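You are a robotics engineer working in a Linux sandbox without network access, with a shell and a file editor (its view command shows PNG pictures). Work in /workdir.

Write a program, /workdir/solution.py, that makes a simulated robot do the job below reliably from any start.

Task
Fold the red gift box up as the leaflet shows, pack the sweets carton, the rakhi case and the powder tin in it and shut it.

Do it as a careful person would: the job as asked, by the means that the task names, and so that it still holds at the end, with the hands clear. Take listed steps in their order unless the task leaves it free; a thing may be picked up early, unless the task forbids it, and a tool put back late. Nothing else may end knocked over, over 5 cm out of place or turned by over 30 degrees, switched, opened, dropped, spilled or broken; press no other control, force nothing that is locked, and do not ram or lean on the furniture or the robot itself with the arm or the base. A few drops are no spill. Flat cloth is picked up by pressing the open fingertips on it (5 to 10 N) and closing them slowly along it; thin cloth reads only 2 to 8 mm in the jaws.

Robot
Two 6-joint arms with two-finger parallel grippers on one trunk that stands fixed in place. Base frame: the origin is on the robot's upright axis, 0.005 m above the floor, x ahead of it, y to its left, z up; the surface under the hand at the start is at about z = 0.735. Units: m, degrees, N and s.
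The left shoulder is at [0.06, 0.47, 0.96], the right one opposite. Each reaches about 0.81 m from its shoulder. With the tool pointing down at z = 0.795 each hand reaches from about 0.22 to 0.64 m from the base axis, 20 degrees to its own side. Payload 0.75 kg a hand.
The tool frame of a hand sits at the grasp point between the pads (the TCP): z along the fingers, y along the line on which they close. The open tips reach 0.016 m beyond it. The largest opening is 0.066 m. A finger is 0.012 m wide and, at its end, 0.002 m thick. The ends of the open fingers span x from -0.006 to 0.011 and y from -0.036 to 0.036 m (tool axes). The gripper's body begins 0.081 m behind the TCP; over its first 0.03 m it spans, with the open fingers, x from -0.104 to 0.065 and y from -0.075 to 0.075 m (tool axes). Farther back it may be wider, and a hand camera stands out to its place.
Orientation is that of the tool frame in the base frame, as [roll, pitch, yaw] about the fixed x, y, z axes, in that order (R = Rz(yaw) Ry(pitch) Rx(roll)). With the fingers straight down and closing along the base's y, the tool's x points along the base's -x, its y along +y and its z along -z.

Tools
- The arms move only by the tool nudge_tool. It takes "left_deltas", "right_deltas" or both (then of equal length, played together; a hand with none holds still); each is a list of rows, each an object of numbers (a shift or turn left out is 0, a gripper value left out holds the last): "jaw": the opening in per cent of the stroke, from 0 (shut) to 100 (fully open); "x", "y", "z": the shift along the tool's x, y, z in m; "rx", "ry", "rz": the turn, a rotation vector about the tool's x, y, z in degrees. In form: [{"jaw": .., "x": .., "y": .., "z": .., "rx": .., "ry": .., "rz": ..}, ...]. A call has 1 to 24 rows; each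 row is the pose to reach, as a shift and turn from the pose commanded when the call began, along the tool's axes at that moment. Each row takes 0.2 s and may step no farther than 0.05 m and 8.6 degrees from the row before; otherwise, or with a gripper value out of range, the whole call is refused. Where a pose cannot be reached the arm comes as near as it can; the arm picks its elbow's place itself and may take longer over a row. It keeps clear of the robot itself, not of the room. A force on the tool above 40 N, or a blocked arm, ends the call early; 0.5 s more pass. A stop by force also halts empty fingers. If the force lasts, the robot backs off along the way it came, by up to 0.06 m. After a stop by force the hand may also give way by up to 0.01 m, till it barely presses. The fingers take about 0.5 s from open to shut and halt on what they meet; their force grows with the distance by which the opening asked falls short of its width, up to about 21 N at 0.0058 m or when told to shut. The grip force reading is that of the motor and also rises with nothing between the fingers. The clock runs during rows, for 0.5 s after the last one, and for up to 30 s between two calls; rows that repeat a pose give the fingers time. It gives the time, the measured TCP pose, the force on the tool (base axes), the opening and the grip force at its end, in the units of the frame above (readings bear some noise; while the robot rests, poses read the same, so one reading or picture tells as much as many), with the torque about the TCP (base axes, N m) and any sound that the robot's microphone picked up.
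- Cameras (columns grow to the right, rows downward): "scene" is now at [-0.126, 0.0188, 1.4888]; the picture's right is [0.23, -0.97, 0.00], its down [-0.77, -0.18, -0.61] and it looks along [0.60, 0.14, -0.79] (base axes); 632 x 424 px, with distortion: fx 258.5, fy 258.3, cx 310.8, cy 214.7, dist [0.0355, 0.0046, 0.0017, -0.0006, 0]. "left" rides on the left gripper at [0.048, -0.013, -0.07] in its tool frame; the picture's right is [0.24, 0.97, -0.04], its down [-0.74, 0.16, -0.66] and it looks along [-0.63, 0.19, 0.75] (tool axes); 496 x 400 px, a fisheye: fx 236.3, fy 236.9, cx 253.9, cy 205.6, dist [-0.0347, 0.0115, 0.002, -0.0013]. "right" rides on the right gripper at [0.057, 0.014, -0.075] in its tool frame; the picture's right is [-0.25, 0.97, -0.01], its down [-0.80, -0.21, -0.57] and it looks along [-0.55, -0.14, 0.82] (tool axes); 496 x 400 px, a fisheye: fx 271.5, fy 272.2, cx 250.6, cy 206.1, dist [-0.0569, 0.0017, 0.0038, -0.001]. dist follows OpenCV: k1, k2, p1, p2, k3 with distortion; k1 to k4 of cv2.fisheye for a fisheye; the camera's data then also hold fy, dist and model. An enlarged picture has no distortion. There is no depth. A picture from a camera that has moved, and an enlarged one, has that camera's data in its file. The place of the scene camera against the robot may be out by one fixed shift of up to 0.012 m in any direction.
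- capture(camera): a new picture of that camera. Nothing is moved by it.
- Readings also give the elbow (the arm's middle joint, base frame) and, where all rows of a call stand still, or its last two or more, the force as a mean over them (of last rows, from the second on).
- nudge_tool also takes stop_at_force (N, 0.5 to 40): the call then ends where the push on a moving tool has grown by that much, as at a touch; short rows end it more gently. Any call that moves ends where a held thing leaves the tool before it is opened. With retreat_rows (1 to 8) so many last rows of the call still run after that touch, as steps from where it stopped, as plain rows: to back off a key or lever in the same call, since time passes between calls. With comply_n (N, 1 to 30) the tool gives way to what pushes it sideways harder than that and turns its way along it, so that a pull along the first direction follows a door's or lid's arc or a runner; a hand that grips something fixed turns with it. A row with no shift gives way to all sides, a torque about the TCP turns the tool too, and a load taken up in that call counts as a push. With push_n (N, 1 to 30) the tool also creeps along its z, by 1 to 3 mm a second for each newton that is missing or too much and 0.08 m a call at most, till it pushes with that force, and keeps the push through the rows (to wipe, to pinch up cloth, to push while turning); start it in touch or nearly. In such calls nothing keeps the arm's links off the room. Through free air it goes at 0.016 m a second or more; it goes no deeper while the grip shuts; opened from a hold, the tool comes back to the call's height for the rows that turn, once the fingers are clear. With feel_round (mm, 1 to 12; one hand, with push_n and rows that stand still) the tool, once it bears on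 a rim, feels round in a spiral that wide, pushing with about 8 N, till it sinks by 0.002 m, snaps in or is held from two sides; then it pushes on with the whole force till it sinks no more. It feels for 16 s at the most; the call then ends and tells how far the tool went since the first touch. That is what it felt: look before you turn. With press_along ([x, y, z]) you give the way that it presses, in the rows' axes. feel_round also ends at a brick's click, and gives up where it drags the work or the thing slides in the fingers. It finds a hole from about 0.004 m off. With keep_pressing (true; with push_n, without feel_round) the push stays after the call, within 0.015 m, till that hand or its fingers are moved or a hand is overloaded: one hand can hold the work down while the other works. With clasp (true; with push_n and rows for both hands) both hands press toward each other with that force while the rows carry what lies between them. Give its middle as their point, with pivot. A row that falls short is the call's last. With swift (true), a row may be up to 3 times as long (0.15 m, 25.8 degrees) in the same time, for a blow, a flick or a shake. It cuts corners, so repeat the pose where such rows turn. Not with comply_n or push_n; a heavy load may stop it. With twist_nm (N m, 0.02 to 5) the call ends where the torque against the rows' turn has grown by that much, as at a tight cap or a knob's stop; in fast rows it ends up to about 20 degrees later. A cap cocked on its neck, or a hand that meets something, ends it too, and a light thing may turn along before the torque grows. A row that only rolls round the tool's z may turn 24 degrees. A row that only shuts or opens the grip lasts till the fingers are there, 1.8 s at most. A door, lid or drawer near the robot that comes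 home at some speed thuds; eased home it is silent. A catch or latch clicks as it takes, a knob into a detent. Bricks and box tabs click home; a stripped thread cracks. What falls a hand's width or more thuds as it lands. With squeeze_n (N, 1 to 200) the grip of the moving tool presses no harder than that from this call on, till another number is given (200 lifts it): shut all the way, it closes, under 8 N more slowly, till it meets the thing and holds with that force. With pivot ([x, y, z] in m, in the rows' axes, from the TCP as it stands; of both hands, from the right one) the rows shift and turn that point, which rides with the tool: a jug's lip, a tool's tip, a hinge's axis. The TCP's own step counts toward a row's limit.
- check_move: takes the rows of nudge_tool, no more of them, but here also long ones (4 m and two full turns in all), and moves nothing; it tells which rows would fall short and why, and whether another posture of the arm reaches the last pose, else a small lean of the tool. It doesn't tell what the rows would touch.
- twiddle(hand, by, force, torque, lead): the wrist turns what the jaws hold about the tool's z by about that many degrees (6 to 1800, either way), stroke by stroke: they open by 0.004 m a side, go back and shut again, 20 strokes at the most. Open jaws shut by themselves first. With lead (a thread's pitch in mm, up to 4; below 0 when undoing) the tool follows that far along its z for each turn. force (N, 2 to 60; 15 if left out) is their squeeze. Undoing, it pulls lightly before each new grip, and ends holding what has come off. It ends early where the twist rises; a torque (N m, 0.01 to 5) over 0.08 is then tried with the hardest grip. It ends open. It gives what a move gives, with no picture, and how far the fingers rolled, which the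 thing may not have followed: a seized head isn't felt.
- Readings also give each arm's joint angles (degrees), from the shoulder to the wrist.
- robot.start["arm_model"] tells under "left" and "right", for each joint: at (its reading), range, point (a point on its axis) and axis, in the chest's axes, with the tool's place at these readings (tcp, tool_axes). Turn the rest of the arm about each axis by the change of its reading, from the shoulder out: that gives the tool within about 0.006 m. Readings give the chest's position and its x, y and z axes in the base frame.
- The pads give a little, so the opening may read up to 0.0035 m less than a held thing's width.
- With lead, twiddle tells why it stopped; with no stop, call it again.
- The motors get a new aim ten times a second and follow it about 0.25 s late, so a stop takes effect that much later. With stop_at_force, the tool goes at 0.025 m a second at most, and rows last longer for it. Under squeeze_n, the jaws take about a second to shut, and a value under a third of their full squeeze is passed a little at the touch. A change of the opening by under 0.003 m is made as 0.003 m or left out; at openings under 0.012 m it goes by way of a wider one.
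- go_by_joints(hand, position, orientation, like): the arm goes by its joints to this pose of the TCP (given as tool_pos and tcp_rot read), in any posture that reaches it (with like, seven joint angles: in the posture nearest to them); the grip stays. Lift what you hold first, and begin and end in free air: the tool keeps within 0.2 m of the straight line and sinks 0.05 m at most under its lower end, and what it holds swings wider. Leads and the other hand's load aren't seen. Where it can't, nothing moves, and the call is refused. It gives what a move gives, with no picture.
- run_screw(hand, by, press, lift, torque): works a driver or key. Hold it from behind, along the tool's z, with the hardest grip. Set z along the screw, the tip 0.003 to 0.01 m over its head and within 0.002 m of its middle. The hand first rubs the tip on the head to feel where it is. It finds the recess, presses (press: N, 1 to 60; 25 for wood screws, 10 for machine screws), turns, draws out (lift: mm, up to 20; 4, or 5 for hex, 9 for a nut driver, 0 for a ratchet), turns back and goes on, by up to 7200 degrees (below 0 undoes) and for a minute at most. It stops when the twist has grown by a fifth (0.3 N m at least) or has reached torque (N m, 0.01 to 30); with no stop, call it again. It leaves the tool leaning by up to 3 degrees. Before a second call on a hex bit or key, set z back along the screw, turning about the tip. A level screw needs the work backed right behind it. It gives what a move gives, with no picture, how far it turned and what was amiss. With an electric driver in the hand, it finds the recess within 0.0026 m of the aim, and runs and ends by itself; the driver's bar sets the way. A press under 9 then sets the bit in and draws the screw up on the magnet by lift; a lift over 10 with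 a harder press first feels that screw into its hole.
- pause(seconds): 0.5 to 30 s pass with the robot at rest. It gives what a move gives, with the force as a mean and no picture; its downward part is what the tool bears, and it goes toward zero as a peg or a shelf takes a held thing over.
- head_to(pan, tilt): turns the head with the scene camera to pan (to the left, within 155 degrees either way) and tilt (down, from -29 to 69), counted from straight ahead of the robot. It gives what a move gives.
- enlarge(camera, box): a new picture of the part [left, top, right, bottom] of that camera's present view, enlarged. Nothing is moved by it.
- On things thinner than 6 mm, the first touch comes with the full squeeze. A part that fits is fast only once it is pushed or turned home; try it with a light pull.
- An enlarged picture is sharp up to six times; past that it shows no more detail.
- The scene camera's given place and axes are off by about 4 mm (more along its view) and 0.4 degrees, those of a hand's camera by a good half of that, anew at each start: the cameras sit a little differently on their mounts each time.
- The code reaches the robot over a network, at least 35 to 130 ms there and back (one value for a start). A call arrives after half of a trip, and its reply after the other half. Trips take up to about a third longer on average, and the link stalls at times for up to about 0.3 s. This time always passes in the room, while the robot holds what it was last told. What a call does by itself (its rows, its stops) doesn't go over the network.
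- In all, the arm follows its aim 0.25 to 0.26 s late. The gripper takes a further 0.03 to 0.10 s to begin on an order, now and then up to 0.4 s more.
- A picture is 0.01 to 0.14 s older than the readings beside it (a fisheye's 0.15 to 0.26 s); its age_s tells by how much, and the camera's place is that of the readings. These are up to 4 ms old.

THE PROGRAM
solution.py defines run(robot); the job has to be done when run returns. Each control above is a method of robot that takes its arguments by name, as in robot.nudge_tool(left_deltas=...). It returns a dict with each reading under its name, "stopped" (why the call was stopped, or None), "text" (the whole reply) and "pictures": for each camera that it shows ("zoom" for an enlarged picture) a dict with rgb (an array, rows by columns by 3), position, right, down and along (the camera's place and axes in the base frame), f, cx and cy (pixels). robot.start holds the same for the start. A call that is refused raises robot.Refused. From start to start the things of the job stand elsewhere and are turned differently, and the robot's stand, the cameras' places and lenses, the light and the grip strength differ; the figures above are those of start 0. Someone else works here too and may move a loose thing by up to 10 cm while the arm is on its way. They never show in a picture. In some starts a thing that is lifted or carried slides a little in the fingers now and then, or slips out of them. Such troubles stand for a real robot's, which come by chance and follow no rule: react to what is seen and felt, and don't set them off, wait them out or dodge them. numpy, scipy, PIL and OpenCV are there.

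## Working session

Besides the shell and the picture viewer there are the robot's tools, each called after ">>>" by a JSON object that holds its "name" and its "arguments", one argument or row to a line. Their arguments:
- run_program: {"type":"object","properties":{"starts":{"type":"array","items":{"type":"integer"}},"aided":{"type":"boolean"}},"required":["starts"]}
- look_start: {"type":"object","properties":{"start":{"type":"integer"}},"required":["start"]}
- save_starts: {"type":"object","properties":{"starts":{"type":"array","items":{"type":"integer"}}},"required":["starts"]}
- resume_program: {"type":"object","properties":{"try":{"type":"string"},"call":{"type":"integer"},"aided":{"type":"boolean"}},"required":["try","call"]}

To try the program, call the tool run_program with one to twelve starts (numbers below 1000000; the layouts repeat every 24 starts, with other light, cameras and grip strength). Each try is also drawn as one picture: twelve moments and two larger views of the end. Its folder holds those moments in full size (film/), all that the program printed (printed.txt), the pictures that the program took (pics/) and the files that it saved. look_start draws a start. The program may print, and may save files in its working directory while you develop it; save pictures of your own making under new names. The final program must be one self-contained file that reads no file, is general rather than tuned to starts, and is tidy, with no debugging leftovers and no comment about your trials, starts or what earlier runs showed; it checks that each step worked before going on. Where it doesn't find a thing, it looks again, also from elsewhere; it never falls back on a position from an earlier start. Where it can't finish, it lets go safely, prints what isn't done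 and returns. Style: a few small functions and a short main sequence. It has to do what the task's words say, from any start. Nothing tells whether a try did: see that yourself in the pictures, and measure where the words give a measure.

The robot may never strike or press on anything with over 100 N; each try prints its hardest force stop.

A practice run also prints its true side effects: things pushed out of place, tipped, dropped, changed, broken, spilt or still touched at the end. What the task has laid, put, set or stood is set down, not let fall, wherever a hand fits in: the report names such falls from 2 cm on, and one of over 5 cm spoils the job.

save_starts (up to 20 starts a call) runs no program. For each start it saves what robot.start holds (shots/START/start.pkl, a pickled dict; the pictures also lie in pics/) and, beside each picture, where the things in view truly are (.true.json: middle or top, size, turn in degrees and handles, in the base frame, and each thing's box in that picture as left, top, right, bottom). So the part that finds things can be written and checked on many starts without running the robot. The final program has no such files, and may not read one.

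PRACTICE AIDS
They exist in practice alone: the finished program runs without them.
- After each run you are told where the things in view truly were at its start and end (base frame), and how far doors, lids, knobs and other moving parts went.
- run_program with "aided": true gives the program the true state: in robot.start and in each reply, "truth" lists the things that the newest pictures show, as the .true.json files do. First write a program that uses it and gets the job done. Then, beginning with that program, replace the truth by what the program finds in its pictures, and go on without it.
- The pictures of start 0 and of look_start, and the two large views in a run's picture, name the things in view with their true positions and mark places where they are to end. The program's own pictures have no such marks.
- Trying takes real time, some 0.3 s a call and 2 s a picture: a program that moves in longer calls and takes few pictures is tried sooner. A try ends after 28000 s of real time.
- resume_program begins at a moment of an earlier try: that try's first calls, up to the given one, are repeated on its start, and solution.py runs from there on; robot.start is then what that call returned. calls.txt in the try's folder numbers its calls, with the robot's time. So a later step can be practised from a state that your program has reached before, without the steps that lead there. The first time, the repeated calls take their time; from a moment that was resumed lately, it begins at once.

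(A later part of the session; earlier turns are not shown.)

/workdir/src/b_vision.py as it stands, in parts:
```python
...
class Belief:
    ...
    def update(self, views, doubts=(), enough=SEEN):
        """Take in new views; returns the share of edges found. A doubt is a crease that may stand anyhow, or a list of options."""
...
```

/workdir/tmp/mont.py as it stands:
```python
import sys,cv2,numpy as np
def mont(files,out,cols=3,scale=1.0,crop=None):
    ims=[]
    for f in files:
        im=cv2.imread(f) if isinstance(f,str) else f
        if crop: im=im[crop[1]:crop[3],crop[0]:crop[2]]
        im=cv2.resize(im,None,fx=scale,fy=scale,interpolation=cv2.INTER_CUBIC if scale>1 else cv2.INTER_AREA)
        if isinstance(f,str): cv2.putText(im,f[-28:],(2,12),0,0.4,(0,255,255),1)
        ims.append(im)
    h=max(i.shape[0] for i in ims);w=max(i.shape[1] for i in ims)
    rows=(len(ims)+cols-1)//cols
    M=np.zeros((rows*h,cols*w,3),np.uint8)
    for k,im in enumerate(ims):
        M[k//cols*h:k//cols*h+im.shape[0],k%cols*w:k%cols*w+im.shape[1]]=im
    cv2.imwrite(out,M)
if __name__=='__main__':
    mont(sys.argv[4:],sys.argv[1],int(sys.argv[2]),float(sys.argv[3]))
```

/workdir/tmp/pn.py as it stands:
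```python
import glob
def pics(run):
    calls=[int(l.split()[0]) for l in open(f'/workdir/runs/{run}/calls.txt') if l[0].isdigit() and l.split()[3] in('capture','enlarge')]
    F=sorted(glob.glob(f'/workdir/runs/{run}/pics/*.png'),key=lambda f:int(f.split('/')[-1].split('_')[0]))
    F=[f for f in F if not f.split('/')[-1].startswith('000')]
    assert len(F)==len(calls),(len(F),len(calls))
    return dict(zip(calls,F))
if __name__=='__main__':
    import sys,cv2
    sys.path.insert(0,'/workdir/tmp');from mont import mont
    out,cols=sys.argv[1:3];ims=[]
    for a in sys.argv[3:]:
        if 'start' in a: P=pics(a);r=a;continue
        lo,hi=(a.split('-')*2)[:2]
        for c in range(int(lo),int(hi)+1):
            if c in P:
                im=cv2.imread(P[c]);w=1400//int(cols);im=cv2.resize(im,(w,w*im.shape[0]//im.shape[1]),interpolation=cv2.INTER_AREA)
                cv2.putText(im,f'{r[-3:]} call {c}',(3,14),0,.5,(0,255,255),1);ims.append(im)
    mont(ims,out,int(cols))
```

View /workdir/tmp/e132.png

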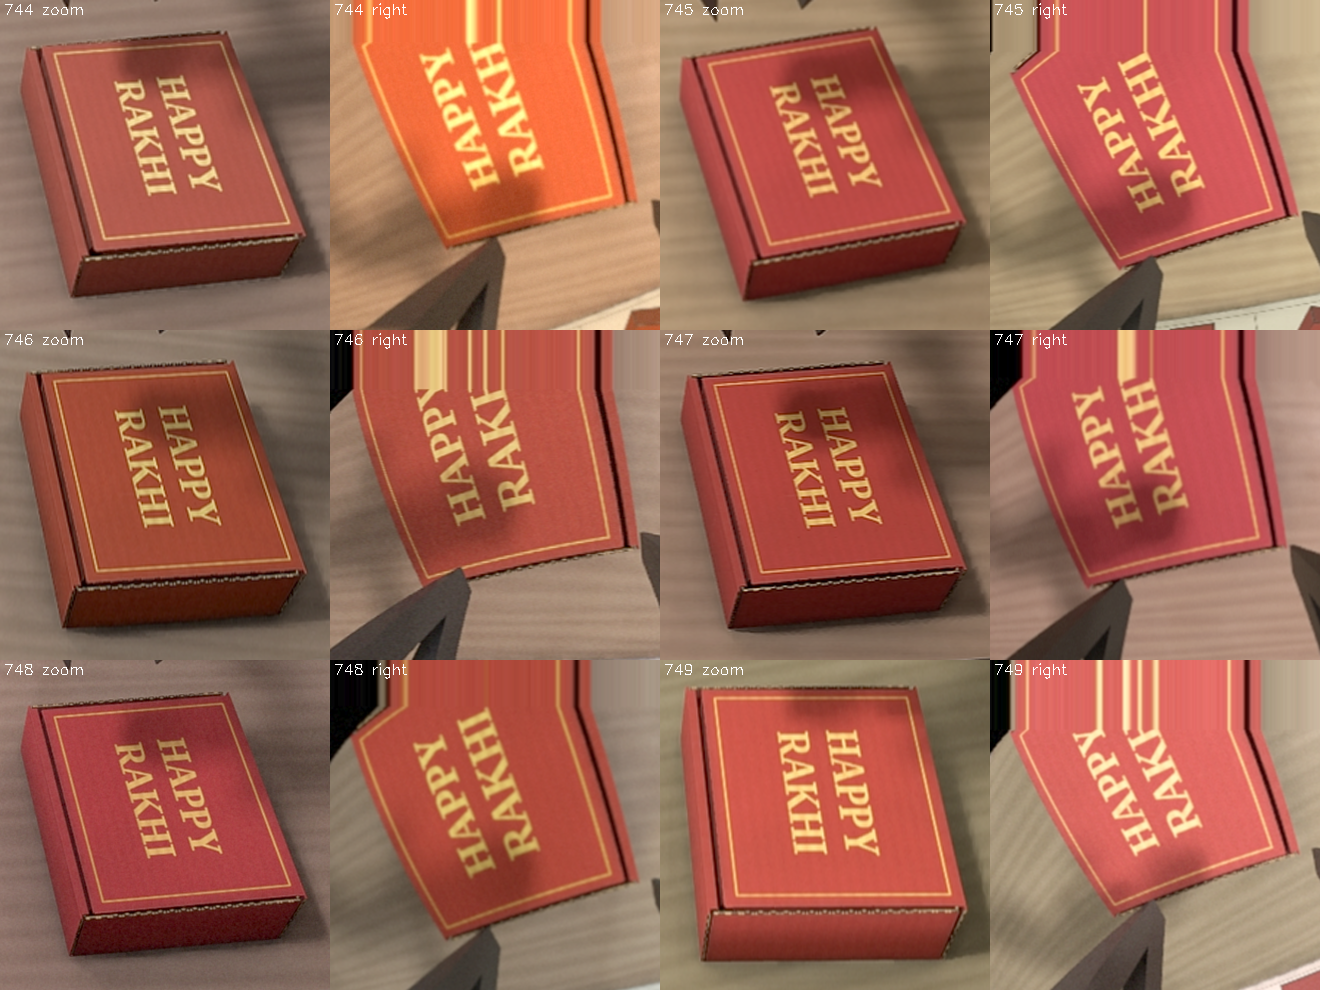

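View /workdir/tmp/e133.png

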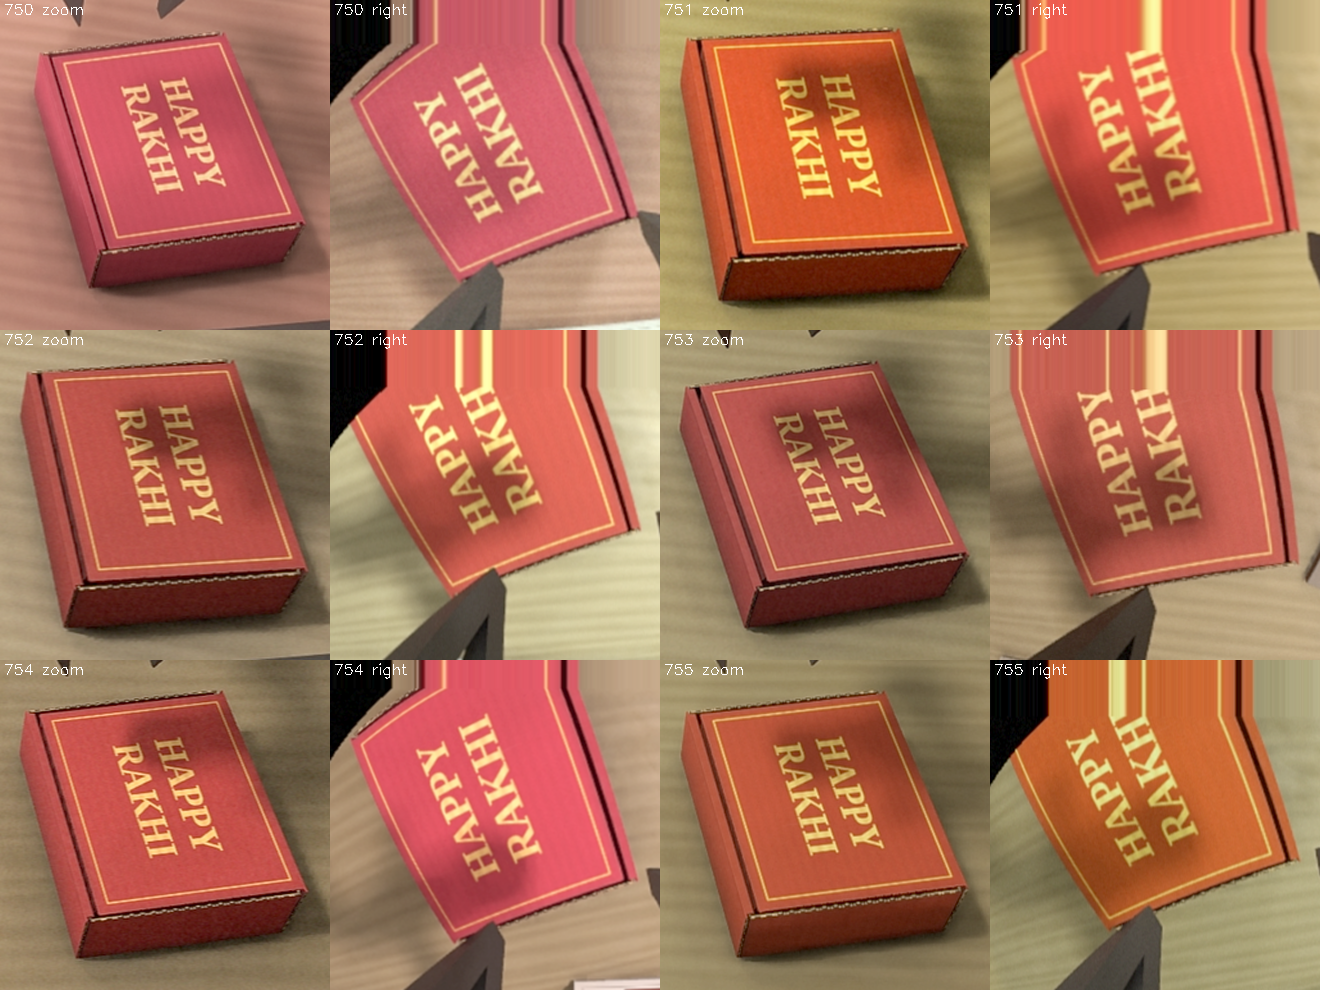

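```bash
cd /workdir && for a in "133_start753 290 395" "133_start753 490 530" "132_start749 545 733" "133_start754 300 370"; do echo $a; tmp/cs $a; done; grep -v "nudge_tool$\|capture$\|enlarge$\|pause$\|go_by_joints$" runs/133_start753/calls.txt
```

```text
133_start753 290 395
3.6 3.0 P 2.0 1.4 1.4 [296]Z C 7.8 5.1 [300]Z C 1.6 1.8 1.8 1.3 1.5 [307]Z C 4.7 [310]Z C 1.2 0.8 1.4 5.3 [316]Z C 5.6 2.0 3.0 [321]Z C 1.2 2.3 1.4 1.4 2.0 1.7 1.8 1.5 1.3 1.7 [333]Z C 1.2 0.8 1.0 0.8 1.8 1.4 1.8 2.7 1.4 1.2 4.2 HOME 1.2 5.2 HOME [350]Z 6.4 [352]Z C 8.4 4.6 [356]Z C 1.0 1.0 0.8 2.2 1.4 2.2 1.2 5.4 [366]Z C 1.2 1.0 0.8 1.0 1.6 1.2 1.8 5.5 0.7 1.4 1.6 [379]Z C 4.1 5.5 [383]Z C 1.3 0.8 1.6 4.0 1.2 [390]Z C 1.8 2.8 3.8 2.0
133_start753 490 530
1.3 1.4 [492]Z C 6.1 1.6 [496]Z [497]Z [498]Z [499]Z 4.7 2.8 C 1.3 0.8 0.8 1.0 C 1.3 1.2 5.4 1.2 HOME [513]Z [514]Z [515]Z [516]Z 6.1 1.4 C 1.4 0.7 1.0 0.8 C 1.7 1.8 4.4 1.0 1.0 0.8
132_start749 545 733
1.2 1.4 1.8 4.5 1.2 [550]Z [551]Z [552]Z [553]Z 4.6 2.1 C 1.4 0.8 0.9 0.8 C 1.6 1.8 3.7 1.1 1.2 4.4 HOME HOME [570]Z [571]Z [572]Z C [574]Z [575]Z [576]Z 5.2 C 1.4 1.0 0.9 0.7 C 1.6 1.8 3.4 0.7 0.8 0.8 1.5 1.2 1.8 1.8 3.9 [595]Z [596]Z [597]Z [598]Z 5.8 C 1.3 0.9 1.0 0.8 C 1.7 1.7 4.0 1.0 1.2 1.1 1.4 1.8 5.2 [615]Z [616]Z [617]Z [618]Z 6.1 0.7 C 1.3 1.0 0.8 0.8 C 1.7 2.2 3.8 1.0 0.8 0.9 1.6 1.2 2.4 1.7 4.2 1.0 [639]Z [640]Z [641]Z [642]Z 5.7 C 1.3 0.9 1.0 1.0 C 1.6 1.8 4.0 1.0 0.9 1.0 1.2 1.1 1.4 1.8 4.7 [661]Z [662]Z [663]Z [664]Z 6.6 C 1.2 0.9 1.0 0.8 C 2.3 1.2 5.2 HOME [676]Z [677]Z [678]Z [679]Z [680]Z C [682]Z 4.1 3.6 C 1.3 1.0 0.8 0.9 C 1.4 1.8 4.7 0.7 1.0 0.8 1.5 1.2 2.0 1.8 3.9 [702]Z [703]Z [704]Z [705]Z 3.5 [707]Z C 7.5 1.0 [711]Z C 1.2 1.4 0.7 5.5 5.3 5.4 3.0 2.7 1.8 1.8 2.5 1.7 5.2 [726]Z C [728]Z C 2.0 1.1 4.0 HOME
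133_start754 300 370
1.3 2.6 1.2 1.7 [304]Z C 1.4 0.8 0.8 1.1 1.8 1.7 2.1 5.0 1.4 1.6 [316]Z C 4.7 4.9 [320]Z C 1.1 1.0 1.0 0.8 2.0 3.9 1.1 [329]Z C 1.7 3.0 3.8 2.0 P 2.8 1.4 1.4 [339]Z C 5.1 [342]Z C 1.5 3.0 3.9 1.9 P 2.8 1.4 1.3 [352]Z C 5.5 7.9 [356]Z C 1.6 2.4 2.6 1.3 1.5 [363]Z C 8.5 1.0 5.4 [368]Z C 1.1
3 4.4 s head_to
```

```bash
cd /workdir && cmp solution.py old/final_132.py; python3 tmp/pn.py tmp/m.png 4 133_start753 321-357; python3 tmp/pn.py tmp/m2.png 5 132_start749 551 556 561 570 574 664 671 679 133_start753 497 514
```

```text
(no output)
```

View /workdir/tmp/m.png

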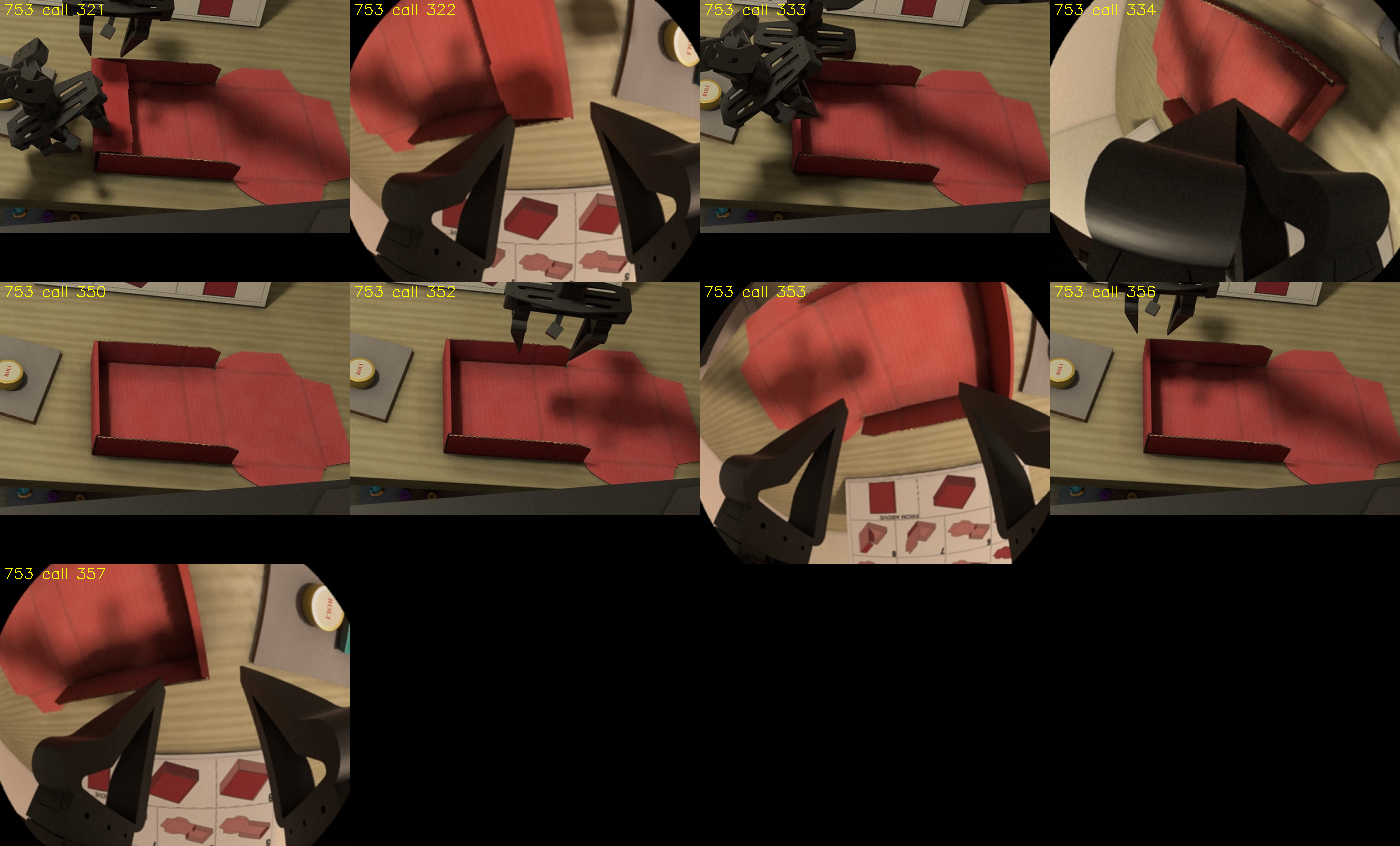

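View /workdir/tmp/m2.png

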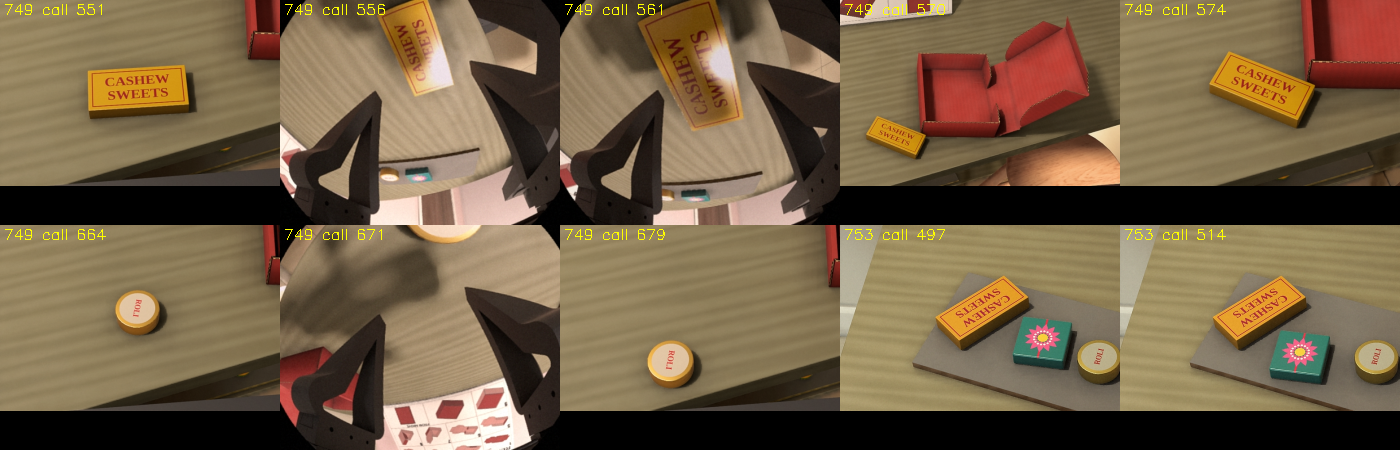

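```bash
cd /workdir && tmp/cs 133_start753 30 90; cat > solution.py <<'P'
def run(robot):
    print('\n'.join(l for l in robot.start['text'].splitlines() if not any(k in l for k in('elbow','chest','head p','moment'))))
    T={}
    for z in robot.enlarge(camera='scene',box=[270,160,420,260]),robot.capture(camera='left'),robot.capture(camera='right'):
        T.update({t['name'][13:]:t['now'] for t in z['truth'] if 'now' in t and any(k in t['name'] for k in('front','top','inner','side'))})
    print(T)
P
```

```text
[30]Z C [32]Z [33]Z 5.8 1.2 [36]Z C 1.8 1.0 1.0 1.0 0.8 1.4 5.4 P 1.2 1.0 0.8 2.4 [50]Z C 1.9 1.0 1.2 4.6 1.1 1.4 0.8 1.4 1.2 3.7 1.0 HOME HOME 3.7 1.2 [67]Z C 1.8 1.0 0.8 1.0 0.8 1.4 5.9 P 1.6 1.4 1.2 3.6 1.2 HOME HOME 3.6 1.2 [86]Z C 2.0 1.0 1.0
```

>>> {"name": "resume_program", "arguments": {
  "try": "133_start753",
  "call": 341,
  "aided": true
}}

```text
start 753: the program ran to its end; ended at 621 s after 3 calls; force stops 2, the hardest at 50 N; side effects: gift front is still touched; gift inner is still touched; gift roll is still touched; picture: runs/134_start753/film.png
truly, at the start (base frame, m): red gift box middle [0.404, -0.358, 0.746], turned 167.0 degrees; sweets carton middle [0.528, 0.078, 0.764], turned 127.0 degrees; red gift box inside top [0.404, -0.359, 0.747], turned 167.0 degrees; rakhi case middle [0.475, 0.009, 0.763], turned -14.0 degrees; powder tin middle [0.44, -0.053, 0.764], turned -19.0 degrees; red gift box left side middle [0.518, -0.383, 0.746], turned to -0.0 degrees (shut 90.0, open 0.0); red gift box front wall middle [0.426, -0.259, 0.746], turned to -0.0 degrees (shut 90.0, open 0.0); red gift box back wall middle [0.382, -0.456, 0.746], turned to -0.0 degrees (shut 90.0, open 0.0); red gift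 box wall top middle [0.432, -0.232, 0.746], turned to -0.0 degrees (shut 90.0, open 0.0); red gift box right side middle [0.289, -0.332, 0.746], turned to -0.0 degrees (shut 90.0, open 0.0); red gift box left front ear middle [0.54, -0.284, 0.746], turned to -0.0 degrees (shut 90.0, open 0.0); red gift box left back ear middle [0.496, -0.481, 0.746], turned to 0.0 degrees (shut 90.0, open 0.0); red gift box inner wall middle [0.438, -0.204, 0.746], turned to -0.0 degrees (shut 90.0, open 0.0); red gift box right front ear middle [0.312, -0.233, 0.746], turned to -0.0 degrees (shut 90.0, open 0.0); red gift box right back ear middle [0.268, -0.43, 0.746], turned to 0.0 degrees (shut 90.0, open 0.0); red gift box lid middle [0.361, -0.551, 0.746], turned to 0.0 degrees (shut 90.0, open 0.0)
truly, at the end (base frame, m): red gift box middle [0.372, -0.259, 0.746], turned 171.0 degrees; sweets carton middle [0.528, 0.078, 0.764], turned 127.0 degrees; red gift box inside top [0.372, -0.26, 0.747], turned 171.0 degrees; rakhi case middle [0.475, 0.009, 0.763], turned -14.0 degrees; powder tin middle [0.44, -0.053, 0.764], turned -19.0 degrees; red gift box right front ear middle [0.323, -0.178, 0.772], turned to 90.1 degrees (shut 90.0, open 0.0); red gift box wall top middle [0.384, -0.188, 0.798], turned to 74.0 degrees (shut 90.0, open 0.0); red gift box inner wall middle [0.384, -0.192, 0.773], turned to 102.7 degrees (shut 90.0, open 0.0); red gift box front wall middle [0.385, -0.186, 0.772], turned to 89.9 degrees (shut 90.0, open 0.0); red gift box left side middle [0.463, -0.274, 0.772], turned to 88.6 degrees (shut 90.0, open 0.0); red gift box right side middle [0.282, -0.244, 0.772], turned to 88.6 degrees (shut 90.0, open 0.0); red gift box left back ear middle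 [0.447, -0.373, 0.772], turned to -1.1 degrees (shut 90.0, open 0.0); red gift box right back ear middle [0.265, -0.343, 0.772], turned to -0.2 degrees (shut 90.0, open 0.0); red gift box back wall middle [0.356, -0.359, 0.746], turned to -0.0 degrees (shut 90.0, open 0.0); small project board middle [0.48, 0.007, 0.75], turned -25.0 degrees; red gift box left lid wing middle [0.445, -0.476, 0.746], turned to 1.3 degrees (shut 90.0, open 0.0)
truly, parts that move: red gift box left side turns from 90 (shut) to 0 (open) degrees: -0 at the start, -0 to 143.6 on the way, 88.6 at the end; red gift box front wall turns from 90 (shut) to 0 (open) degrees: -0 at the start, -2 to 91.7 on the way, 89.9 at the end; red gift box back wall turns from 90 (shut) to 0 (open) degrees: -0 at the start, -0.5 to 1.7 on the way, -0 at the end; red gift box wall top turns from 90 (shut) to 0 (open) degrees: -0 at the start, -5.9 to 91.9 on the way, 74 at the end; red gift box right side turns from 90 (shut) to 0 (open) degrees: -0 at the start, -0 to 140.8 on the way, 88.6 at the end; red gift box left front ear turns from 90 (shut) to 0 (open) degrees: -0 at the start, -12.1 to 142.6 on the way, 90.1 at the end; red gift box left back ear turns from 90 (shut) to 0 (open) degrees: 0 at the start, -12.1 to 0.3 on the way, -1.1 at the end; red gift box inner wall turns from 90 (shut) to 0 (open) degrees: -0 at the start, -12.7 to 108 on the way, 102.7 at the end
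time_s: 620.4
left_tool_pos: [0.3164, -0.1815, 0.804]
left_tcp_rot: [-132.8, 1.5, -178.1]
left_force: [-1.3, 3.8, 29.7]
left_mean force: [-1.45, 3.49, 29.56]
left_grip_width: 0.0
left_grasp_force: 19.1
left_joint angles: [63.8, 59.4, 0.0, 54.6, 39.6, 26.7, 35.4]
right_tool_pos: [0.4492, -0.1966, 0.7739]
right_tcp_rot: [-177.8, 2.0, 172.9]
right_force: [4.8, 4.5, 5.1]
right_mean force: [5.03, 4.21, 5.73]
right_grip_width: 0.0082
right_grasp_force: 11.2
right_joint angles: [36.3, 39.4, 0.0, 87.6, -3.7, 53.1, 45.7]
left joints allow a turn about the tool's z of: [210.0, -140.0]
stops so far: 2, the hardest at 50 N
{'left front ear': 90.1, 'right front ear': 90.1, 'wall top': 74.0, 'inner wall': 102.7, 'front wall': 89.9, 'left side': 88.6, 'right side': 88.6}
```

```bash
cd /workdir && cp solution.py tmp/probe2.py; ./fin && cmp solution.py old/final_132.py && echo restored
```

```text
 1851 11756 90195 solution.py
restored
```

```bash
cd /workdir; cat > solution.py <<'P'
def run(robot):
    print('\n'.join(l for l in robot.start['text'].splitlines() if not any(k in l for k in('left_','chest','head p'))))
    z=robot.enlarge(camera='scene',box=[280,100,610,320])
    print({t['name'][13:]:t['now'] for t in z['truth'] if 'now' in t and 'side' in t['name']})
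    robot.capture(camera='right')
P
```

```text
(no output)
```

>>> {"name": "resume_program", "arguments": {
  "try": "133_start753",
  "call": 55,
  "aided": true
}}

```text
start 753: the program ran to its end; ended at 88 s after 2 calls; force stops 1, the hardest at 40 N; side effects: gift is still touched; gift right side is still touched; picture: runs/135_start753/film.png
truly, at the start (base frame, m): red gift box middle [0.404, -0.358, 0.746], turned 167.0 degrees; sweets carton middle [0.528, 0.078, 0.764], turned 127.0 degrees; red gift box inside top [0.404, -0.359, 0.747], turned 167.0 degrees; rakhi case middle [0.475, 0.009, 0.763], turned -14.0 degrees; powder tin middle [0.44, -0.053, 0.764], turned -19.0 degrees; red gift box left side middle [0.518, -0.383, 0.746], turned to -0.0 degrees (shut 90.0, open 0.0); red gift box front wall middle [0.426, -0.259, 0.746], turned to -0.0 degrees (shut 90.0, open 0.0); red gift box back wall middle [0.382, -0.456, 0.746], turned to -0.0 degrees (shut 90.0, open 0.0); red gift box wall top middle [0.432, -0.232, 0.746], turned to -0.0 degrees (shut 90.0, open 0.0); red gift box right side middle [0.289, -0.332, 0.746], turned to -0.0 degrees (shut 90.0, open 0.0); red gift box left front ear middle [0.54, -0.284, 0.746], turned to -0.0 degrees (shut 90.0, open 0.0); red gift box left back ear middle [0.496, -0.481, 0.746], turned to 0.0 degrees (shut 90.0, open 0.0); red gift box inner wall middle [0.438, -0.204, 0.746], turned to -0.0 degrees (shut 90.0, open 0.0); red gift box right front ear middle [0.312, -0.233, 0.746], turned to -0.0 degrees (shut 90.0, open 0.0); red gift box right back ear middle [0.268, -0.43, 0.746], turned to 0.0 degrees (shut 90.0, open 0.0); red gift box lid middle [0.361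, -0.551, 0.746], turned to 0.0 degrees (shut 90.0, open 0.0)
truly, at the end (base frame, m): red gift box middle [0.404, -0.357, 0.746], turned 168.0 degrees; sweets carton middle [0.528, 0.078, 0.764], turned 127.0 degrees; red gift box inside top [0.404, -0.358, 0.747], turned 168.0 degrees; rakhi case middle [0.475, 0.009, 0.763], turned -14.0 degrees; powder tin middle [0.44, -0.053, 0.764], turned -19.0 degrees; red gift box right side middle [0.295, -0.333, 0.762], turned to 39.0 degrees (shut 90.0, open 0.0); red gift box right front ear middle [0.317, -0.234, 0.762], turned to 0.0 degrees (shut 90.0, open 0.0); red gift box right back ear middle [0.274, -0.431, 0.762], turned to 0.0 degrees (shut 90.0, open 0.0); red gift box front wall middle [0.425, -0.258, 0.746], turned to 0.0 degrees (shut 90.0, open 0.0); red gift box back wall middle [0.382, -0.455, 0.746], turned to 0.0 degrees (shut 90.0, open 0.0); red gift box wall top middle [0.431, -0.231, 0.746], turned to -0.0 degrees (shut 90.0, open 0.0); red gift box inner wall middle [0.437, -0.203, 0.746], turned to -0.0 degrees (shut 90.0, open 0.0); red gift box right lid wing middle [0.255, -0.53, 0.746], turned to 0.0 degrees (shut 90.0, open 0.0); red gift box left side middle [0.518, -0.382, 0.746], turned to -0.0 degrees (shut 90.0, open 0.0); red gift box lid middle [0.361, -0.55, 0.746], turned to -0.0 degrees (shut 90.0, open 0.0); red gift box left front ear middle [0.54, -0.283, 0.746], turned to -0.0 degrees (shut 90.0, open 0.0)
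truly, parts that move: red gift box left side turns from 90 (shut) to 0 (open) degrees: -0 at the start, -0 to -0 on the way, -0 at the end; red gift box front wall turns from 90 (shut) to 0 (open) degrees: -0 at the start, -0 to -0 on the way, 0 at the end; red gift box back wall turns from 90 (shut) to 0 (open) degrees: -0 at the start, -0 to -0 on the way, 0 at the end; red gift box wall top turns from 90 (shut) to 0 (open) degrees: -0 at the start, -0 to -0 on the way, -0 at the end; red gift box right side turns from 90 (shut) to 0 (open) degrees: -0 at the start, -0 to 42 on the way, 39 at the end; red gift box left front ear turns from 90 (shut) to 0 (open) degrees: -0 at the start, -0 to -0 on the way, -0 at the end; red gift box left back ear turns from 90 (shut) to 0 (open) degrees: 0 at the start, 0 to 0 on the way, 0 at the end; red gift box inner wall turns from 90 (shut) to 0 (open) degrees: -0 at the start, -0 to -0 on the way, -0 at the end
time_s: 88.1
right_tool_pos: [0.2971, -0.3329, 0.7681]
right_tcp_rot: [163.4, -2.6, -98.4]
right_force: [4.0, 1.3, 4.2]
right_moment: [-0.04, 0.13, -0.02]
right_grip_width: 0.0452
right_grasp_force: 4.6
right_joint angles: [25.0, 22.2, 0.0, 126.3, 9.4, 47.3, -63.6]
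right_elbow: [0.2132, -0.3989, 1.2152]
right joints allow a turn about the tool's z of: [240.0, -110.0]
stops so far: 1, the hardest at 40 N
stopped in row 20 (right hand): the force on the tool passed its limit at 40 N (the readings are from after the stop); the commanded pose is now the measured one
{'right side': 39.1, 'left side': -0.0}
```

>>> {"name": "resume_program", "arguments": {
  "try": "133_start753",
  "call": 76,
  "aided": true
}}

```text
start 753: the program ran to its end; ended at 123 s after 2 calls; force stops 1, the hardest at 40 N; side effects: gift is still touched; gift right side is still touched; picture: runs/136_start753/film.png
truly, at the start (base frame, m): red gift box middle [0.404, -0.358, 0.746], turned 167.0 degrees; sweets carton middle [0.528, 0.078, 0.764], turned 127.0 degrees; red gift box inside top [0.404, -0.359, 0.747], turned 167.0 degrees; rakhi case middle [0.475, 0.009, 0.763], turned -14.0 degrees; powder tin middle [0.44, -0.053, 0.764], turned -19.0 degrees; red gift box left side middle [0.518, -0.383, 0.746], turned to -0.0 degrees (shut 90.0, open 0.0); red gift box front wall middle [0.426, -0.259, 0.746], turned to -0.0 degrees (shut 90.0, open 0.0); red gift box back wall middle [0.382, -0.456, 0.746], turned to -0.0 degrees (shut 90.0, open 0.0); red gift box wall top middle [0.432, -0.232, 0.746], turned to -0.0 degrees (shut 90.0, open 0.0); red gift box right side middle [0.289, -0.332, 0.746], turned to -0.0 degrees (shut 90.0, open 0.0); red gift box left front ear middle [0.54, -0.284, 0.746], turned to -0.0 degrees (shut 90.0, open 0.0); red gift box left back ear middle [0.496, -0.481, 0.746], turned to 0.0 degrees (shut 90.0, open 0.0); red gift box inner wall middle [0.438, -0.204, 0.746],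 turned to -0.0 degrees (shut 90.0, open 0.0); red gift box right front ear middle [0.312, -0.233, 0.746], turned to -0.0 degrees (shut 90.0, open 0.0); red gift box right back ear middle [0.268, -0.43, 0.746], turned to 0.0 degrees (shut 90.0, open 0.0); red gift box lid middle [0.361, -0.551, 0.746], turned to 0.0 degrees (shut 90.0, open 0.0)
truly, at the end (base frame, m): red gift box middle [0.406, -0.356, 0.746], turned 168.0 degrees; sweets carton middle [0.528, 0.078, 0.764], turned 127.0 degrees; red gift box inside top [0.406, -0.358, 0.747], turned 168.0 degrees; rakhi case middle [0.475, 0.009, 0.763], turned -14.0 degrees; powder tin middle [0.44, -0.053, 0.764], turned -19.0 degrees; red gift box right side middle [0.307, -0.335, 0.77], turned to 66.9 degrees (shut 90.0, open 0.0); red gift box right back ear middle [0.286, -0.433, 0.769], turned to 0.0 degrees (shut 90.0, open 0.0); red gift box right front ear middle [0.329, -0.236, 0.769], turned to 0.0 degrees (shut 90.0, open 0.0); red gift box front wall middle [0.428, -0.258, 0.746], turned to 0.0 degrees (shut 90.0, open 0.0); red gift box back wall middle [0.385, -0.455, 0.746], turned to 0.0 degrees (shut 90.0, open 0.0); red gift box wall top middle [0.434, -0.23, 0.746], turned to -0.0 degrees (shut 90.0, open 0.0); red gift box inner wall middle [0.44, -0.203, 0.746], turned to -0.0 degrees (shut 90.0, open 0.0); red gift box right lid wing middle [0.258, -0.53, 0.746], turned to 0.0 degrees (shut 90.0, open 0.0); red gift box left side middle [0.521, -0.381, 0.746], turned to -0.0 degrees (shut 90.0, open 0.0); red gift box lid middle [0.364, -0.55, 0.746], turned to -0.0 degrees (shut 90.0, open 0.0); red gift box left back ear middle [0.499, -0.479, 0.746], turned to 0.0 degrees (shut 90.0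, open 0.0)
truly, parts that move: red gift box left side turns from 90 (shut) to 0 (open) degrees: -0 at the start, -0 to -0 on the way, -0 at the end; red gift box front wall turns from 90 (shut) to 0 (open) degrees: -0 at the start, -0 to -0 on the way, 0 at the end; red gift box back wall turns from 90 (shut) to 0 (open) degrees: -0 at the start, -0 to -0 on the way, 0 at the end; red gift box wall top turns from 90 (shut) to 0 (open) degrees: -0 at the start, -0 to -0 on the way, -0 at the end; red gift box right side turns from 90 (shut) to 0 (open) degrees: -0 at the start, -0 to 66.9 on the way, 66.9 at the end; red gift box left front ear turns from 90 (shut) to 0 (open) degrees: -0 at the start, -0 to -0 on the way, 0 at the end; red gift box left back ear turns from 90 (shut) to 0 (open) degrees: 0 at the start, 0 to 0 on the way, 0 at the end; red gift box inner wall turns from 90 (shut) to 0 (open) degrees: -0 at the start, -0 to -0 on the way, -0 at the end
time_s: 122.8
right_tool_pos: [0.3107, -0.3409, 0.7728]
right_tcp_rot: [137.6, -4.0, -99.0]
right_force: [-11.2, -3.2, 20.4]
right_mean force: [-11.47, -3.76, 21.03]
right_moment: [-0.12, -0.18, 0.02]
right_grip_width: 0.0449
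right_grasp_force: 3.9
right_joint angles: [17.1, 37.1, 0.0, 107.2, 14.8, 76.6, -71.3]
right_elbow: [0.2779, -0.403, 1.163]
stops so far: 1, the hardest at 40 N
{'right side': 66.9, 'left side': -0.0}
```

```bash
cd /workdir && cp solution.py tmp/probe3.py; ./fin && cmp solution.py old/final_132.py && echo restored; python3 tmp/mont.py tmp/m.png 2 1 runs/135_start753/pics/*zoom.png runs/136_start753/pics/*zoom.png; ls runs/135_start753/pics
```

```text
 1851 11756 90195 solution.py
restored
070_zoom.json
070_zoom.png
071_right.json
071_right.png
```

View /workdir/tmp/m.png

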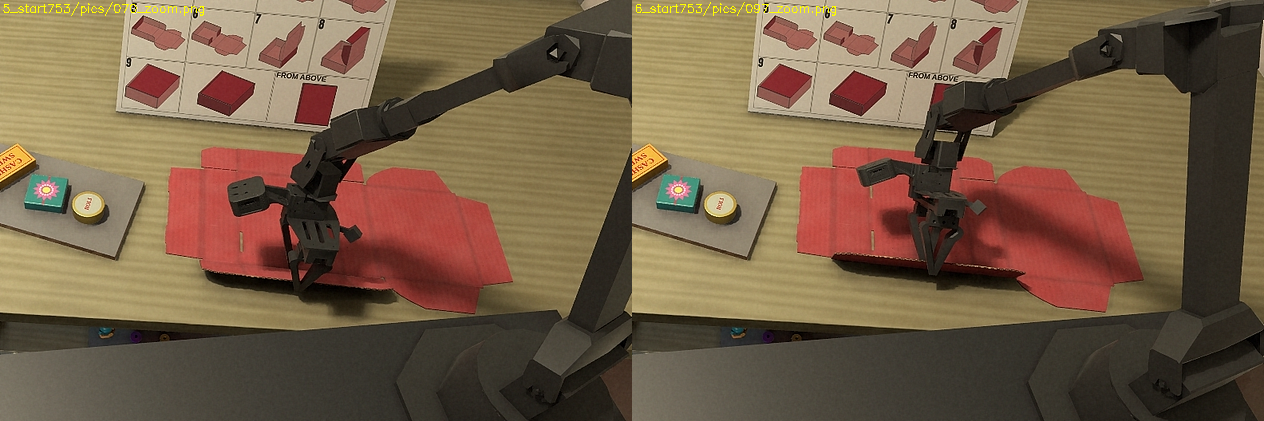

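```bash
cd /workdir && grep -n "def sag_and_friction" -B14 -A16 src/a_geom.py | cut -c1-170
```

```text
107-
108-
109-def joints(hand, T):
110-    """Joint angles for a fingertip pose, elbow up and wrist bent down; the arm stretches toward one too far off."""
111-    d = T[:3, 3] - T[:3, :3] @ WRIST_TO_TIP - SHOULDER[hand]
112-    reach = min(norm(d), UPPER_ARM + FOREARM - 0.01)
113-    waist, slope = np.degrees([np.arctan2(d[1], d[0]), np.arccos(d[2] / norm(d))])
114-    upper, fore = (np.degrees(np.arccos((a * a + reach * reach - b * b) / (2 * a * reach)))
115-                   for a, b in ((UPPER_ARM, FOREARM), (FOREARM, UPPER_ARM)))
116-    M = (rot(Z * waist) @ rot(Y * (slope + fore))).T @ T[:3, :3]
117-    wrist = np.degrees([np.arctan2(M[1, 2], M[0, 2]), np.arccos(min(M[2, 2], 1)), np.arctan2(M[2, 1], -M[2, 0])])
118-    return np.array([waist, slope - upper - ELBOW_BEND, upper + fore + ELBOW_BEND, *wrist])
119-
120-
121:def sag_and_friction(hand, q, push=(0, 0, 0)):
122-    """How far each joint gives under the arm's weight and the fingertips' push, and how far it trails its command."""
123-    T, elbow, wrist, axes = chain(hand, q)
124-    gripper = 0.1 * T[:3, 2] + 0.007 * T[:3, 0]
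125-    forearm = gripper + 1.75e-3 * (wrist - elbow)
126-    arm = forearm + 3.04e-3 * (elbow - SHOULDER[hand])
127-    load = (np.cross(Z, [arm, arm, forearm, gripper, gripper, gripper]) * axes).sum(1)
128-    torque = np.cross(axes, T[:3, 3] - np.array([SHOULDER[hand]] * 2 + [elbow] + [wrist] * 3)) @ push / 1000
129-    sag = load * [0, 1.02, 0.98, 4.18, 1.58, 0] - torque * [0.25, 0.19, 0.2, 0.45, 0.45, 1.0]
130-    return sag, [0.12, 0.19, 0.42, 0.12, 0.17, 0.13] + abs(sag) * [0, 0.59, 0, 0.39, 0, 0]
131-
132-
133-def hand_balls():
134-    """Balls (x, y, z, radius, side of the jaw) that fill a shut hand, in the axes of its fingertips."""
135-    finger = [(0, 0.7 * r, -2.7 * r, r) for r in (2, 3, 4.5)]
136-    finger += [(s * x, y, z, r) for s in (-1, 1) for x, y, z, r in
137-               ((4, 1, -3, 1.7), (5, 2, -8, 2.7), (6, 4, -15, 4), (7, 6, -23, 5.5), (9, 8.5, -33, 7.5),
```

```bash
cd /workdir && for d in runs/132_* runs/133_*; do cmp solution.py $d/solution.py && echo -n "same "; cat $d/printed.txt; done; wc -l solution.py; head -6 solution.py
```

```text
same The box is folded, packed and shut.
same The box is folded, packed and shut.
same The box is folded, packed and shut.
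same The box is folded, packed and shut.
same The box is folded, packed and shut.
same The box is folded, packed and shut.
same The box is folded, packed and shut.
same The box is folded, packed and shut.
same The box is folded, packed and shut.
same The box is folded, packed and shut.
same The box is folded, packed and shut.
same The box is folded, packed and shut.
1851 solution.py
"""Fold the red gift box, pack three gifts in it and shut it.

Lengths are in millimetres and angles in degrees, except where the robot is called.
Box frame: origin on the table under the middle of the box's floor, y toward the front wall, z up.
A hand's pose is that of the point between its fingertips.
"""
```

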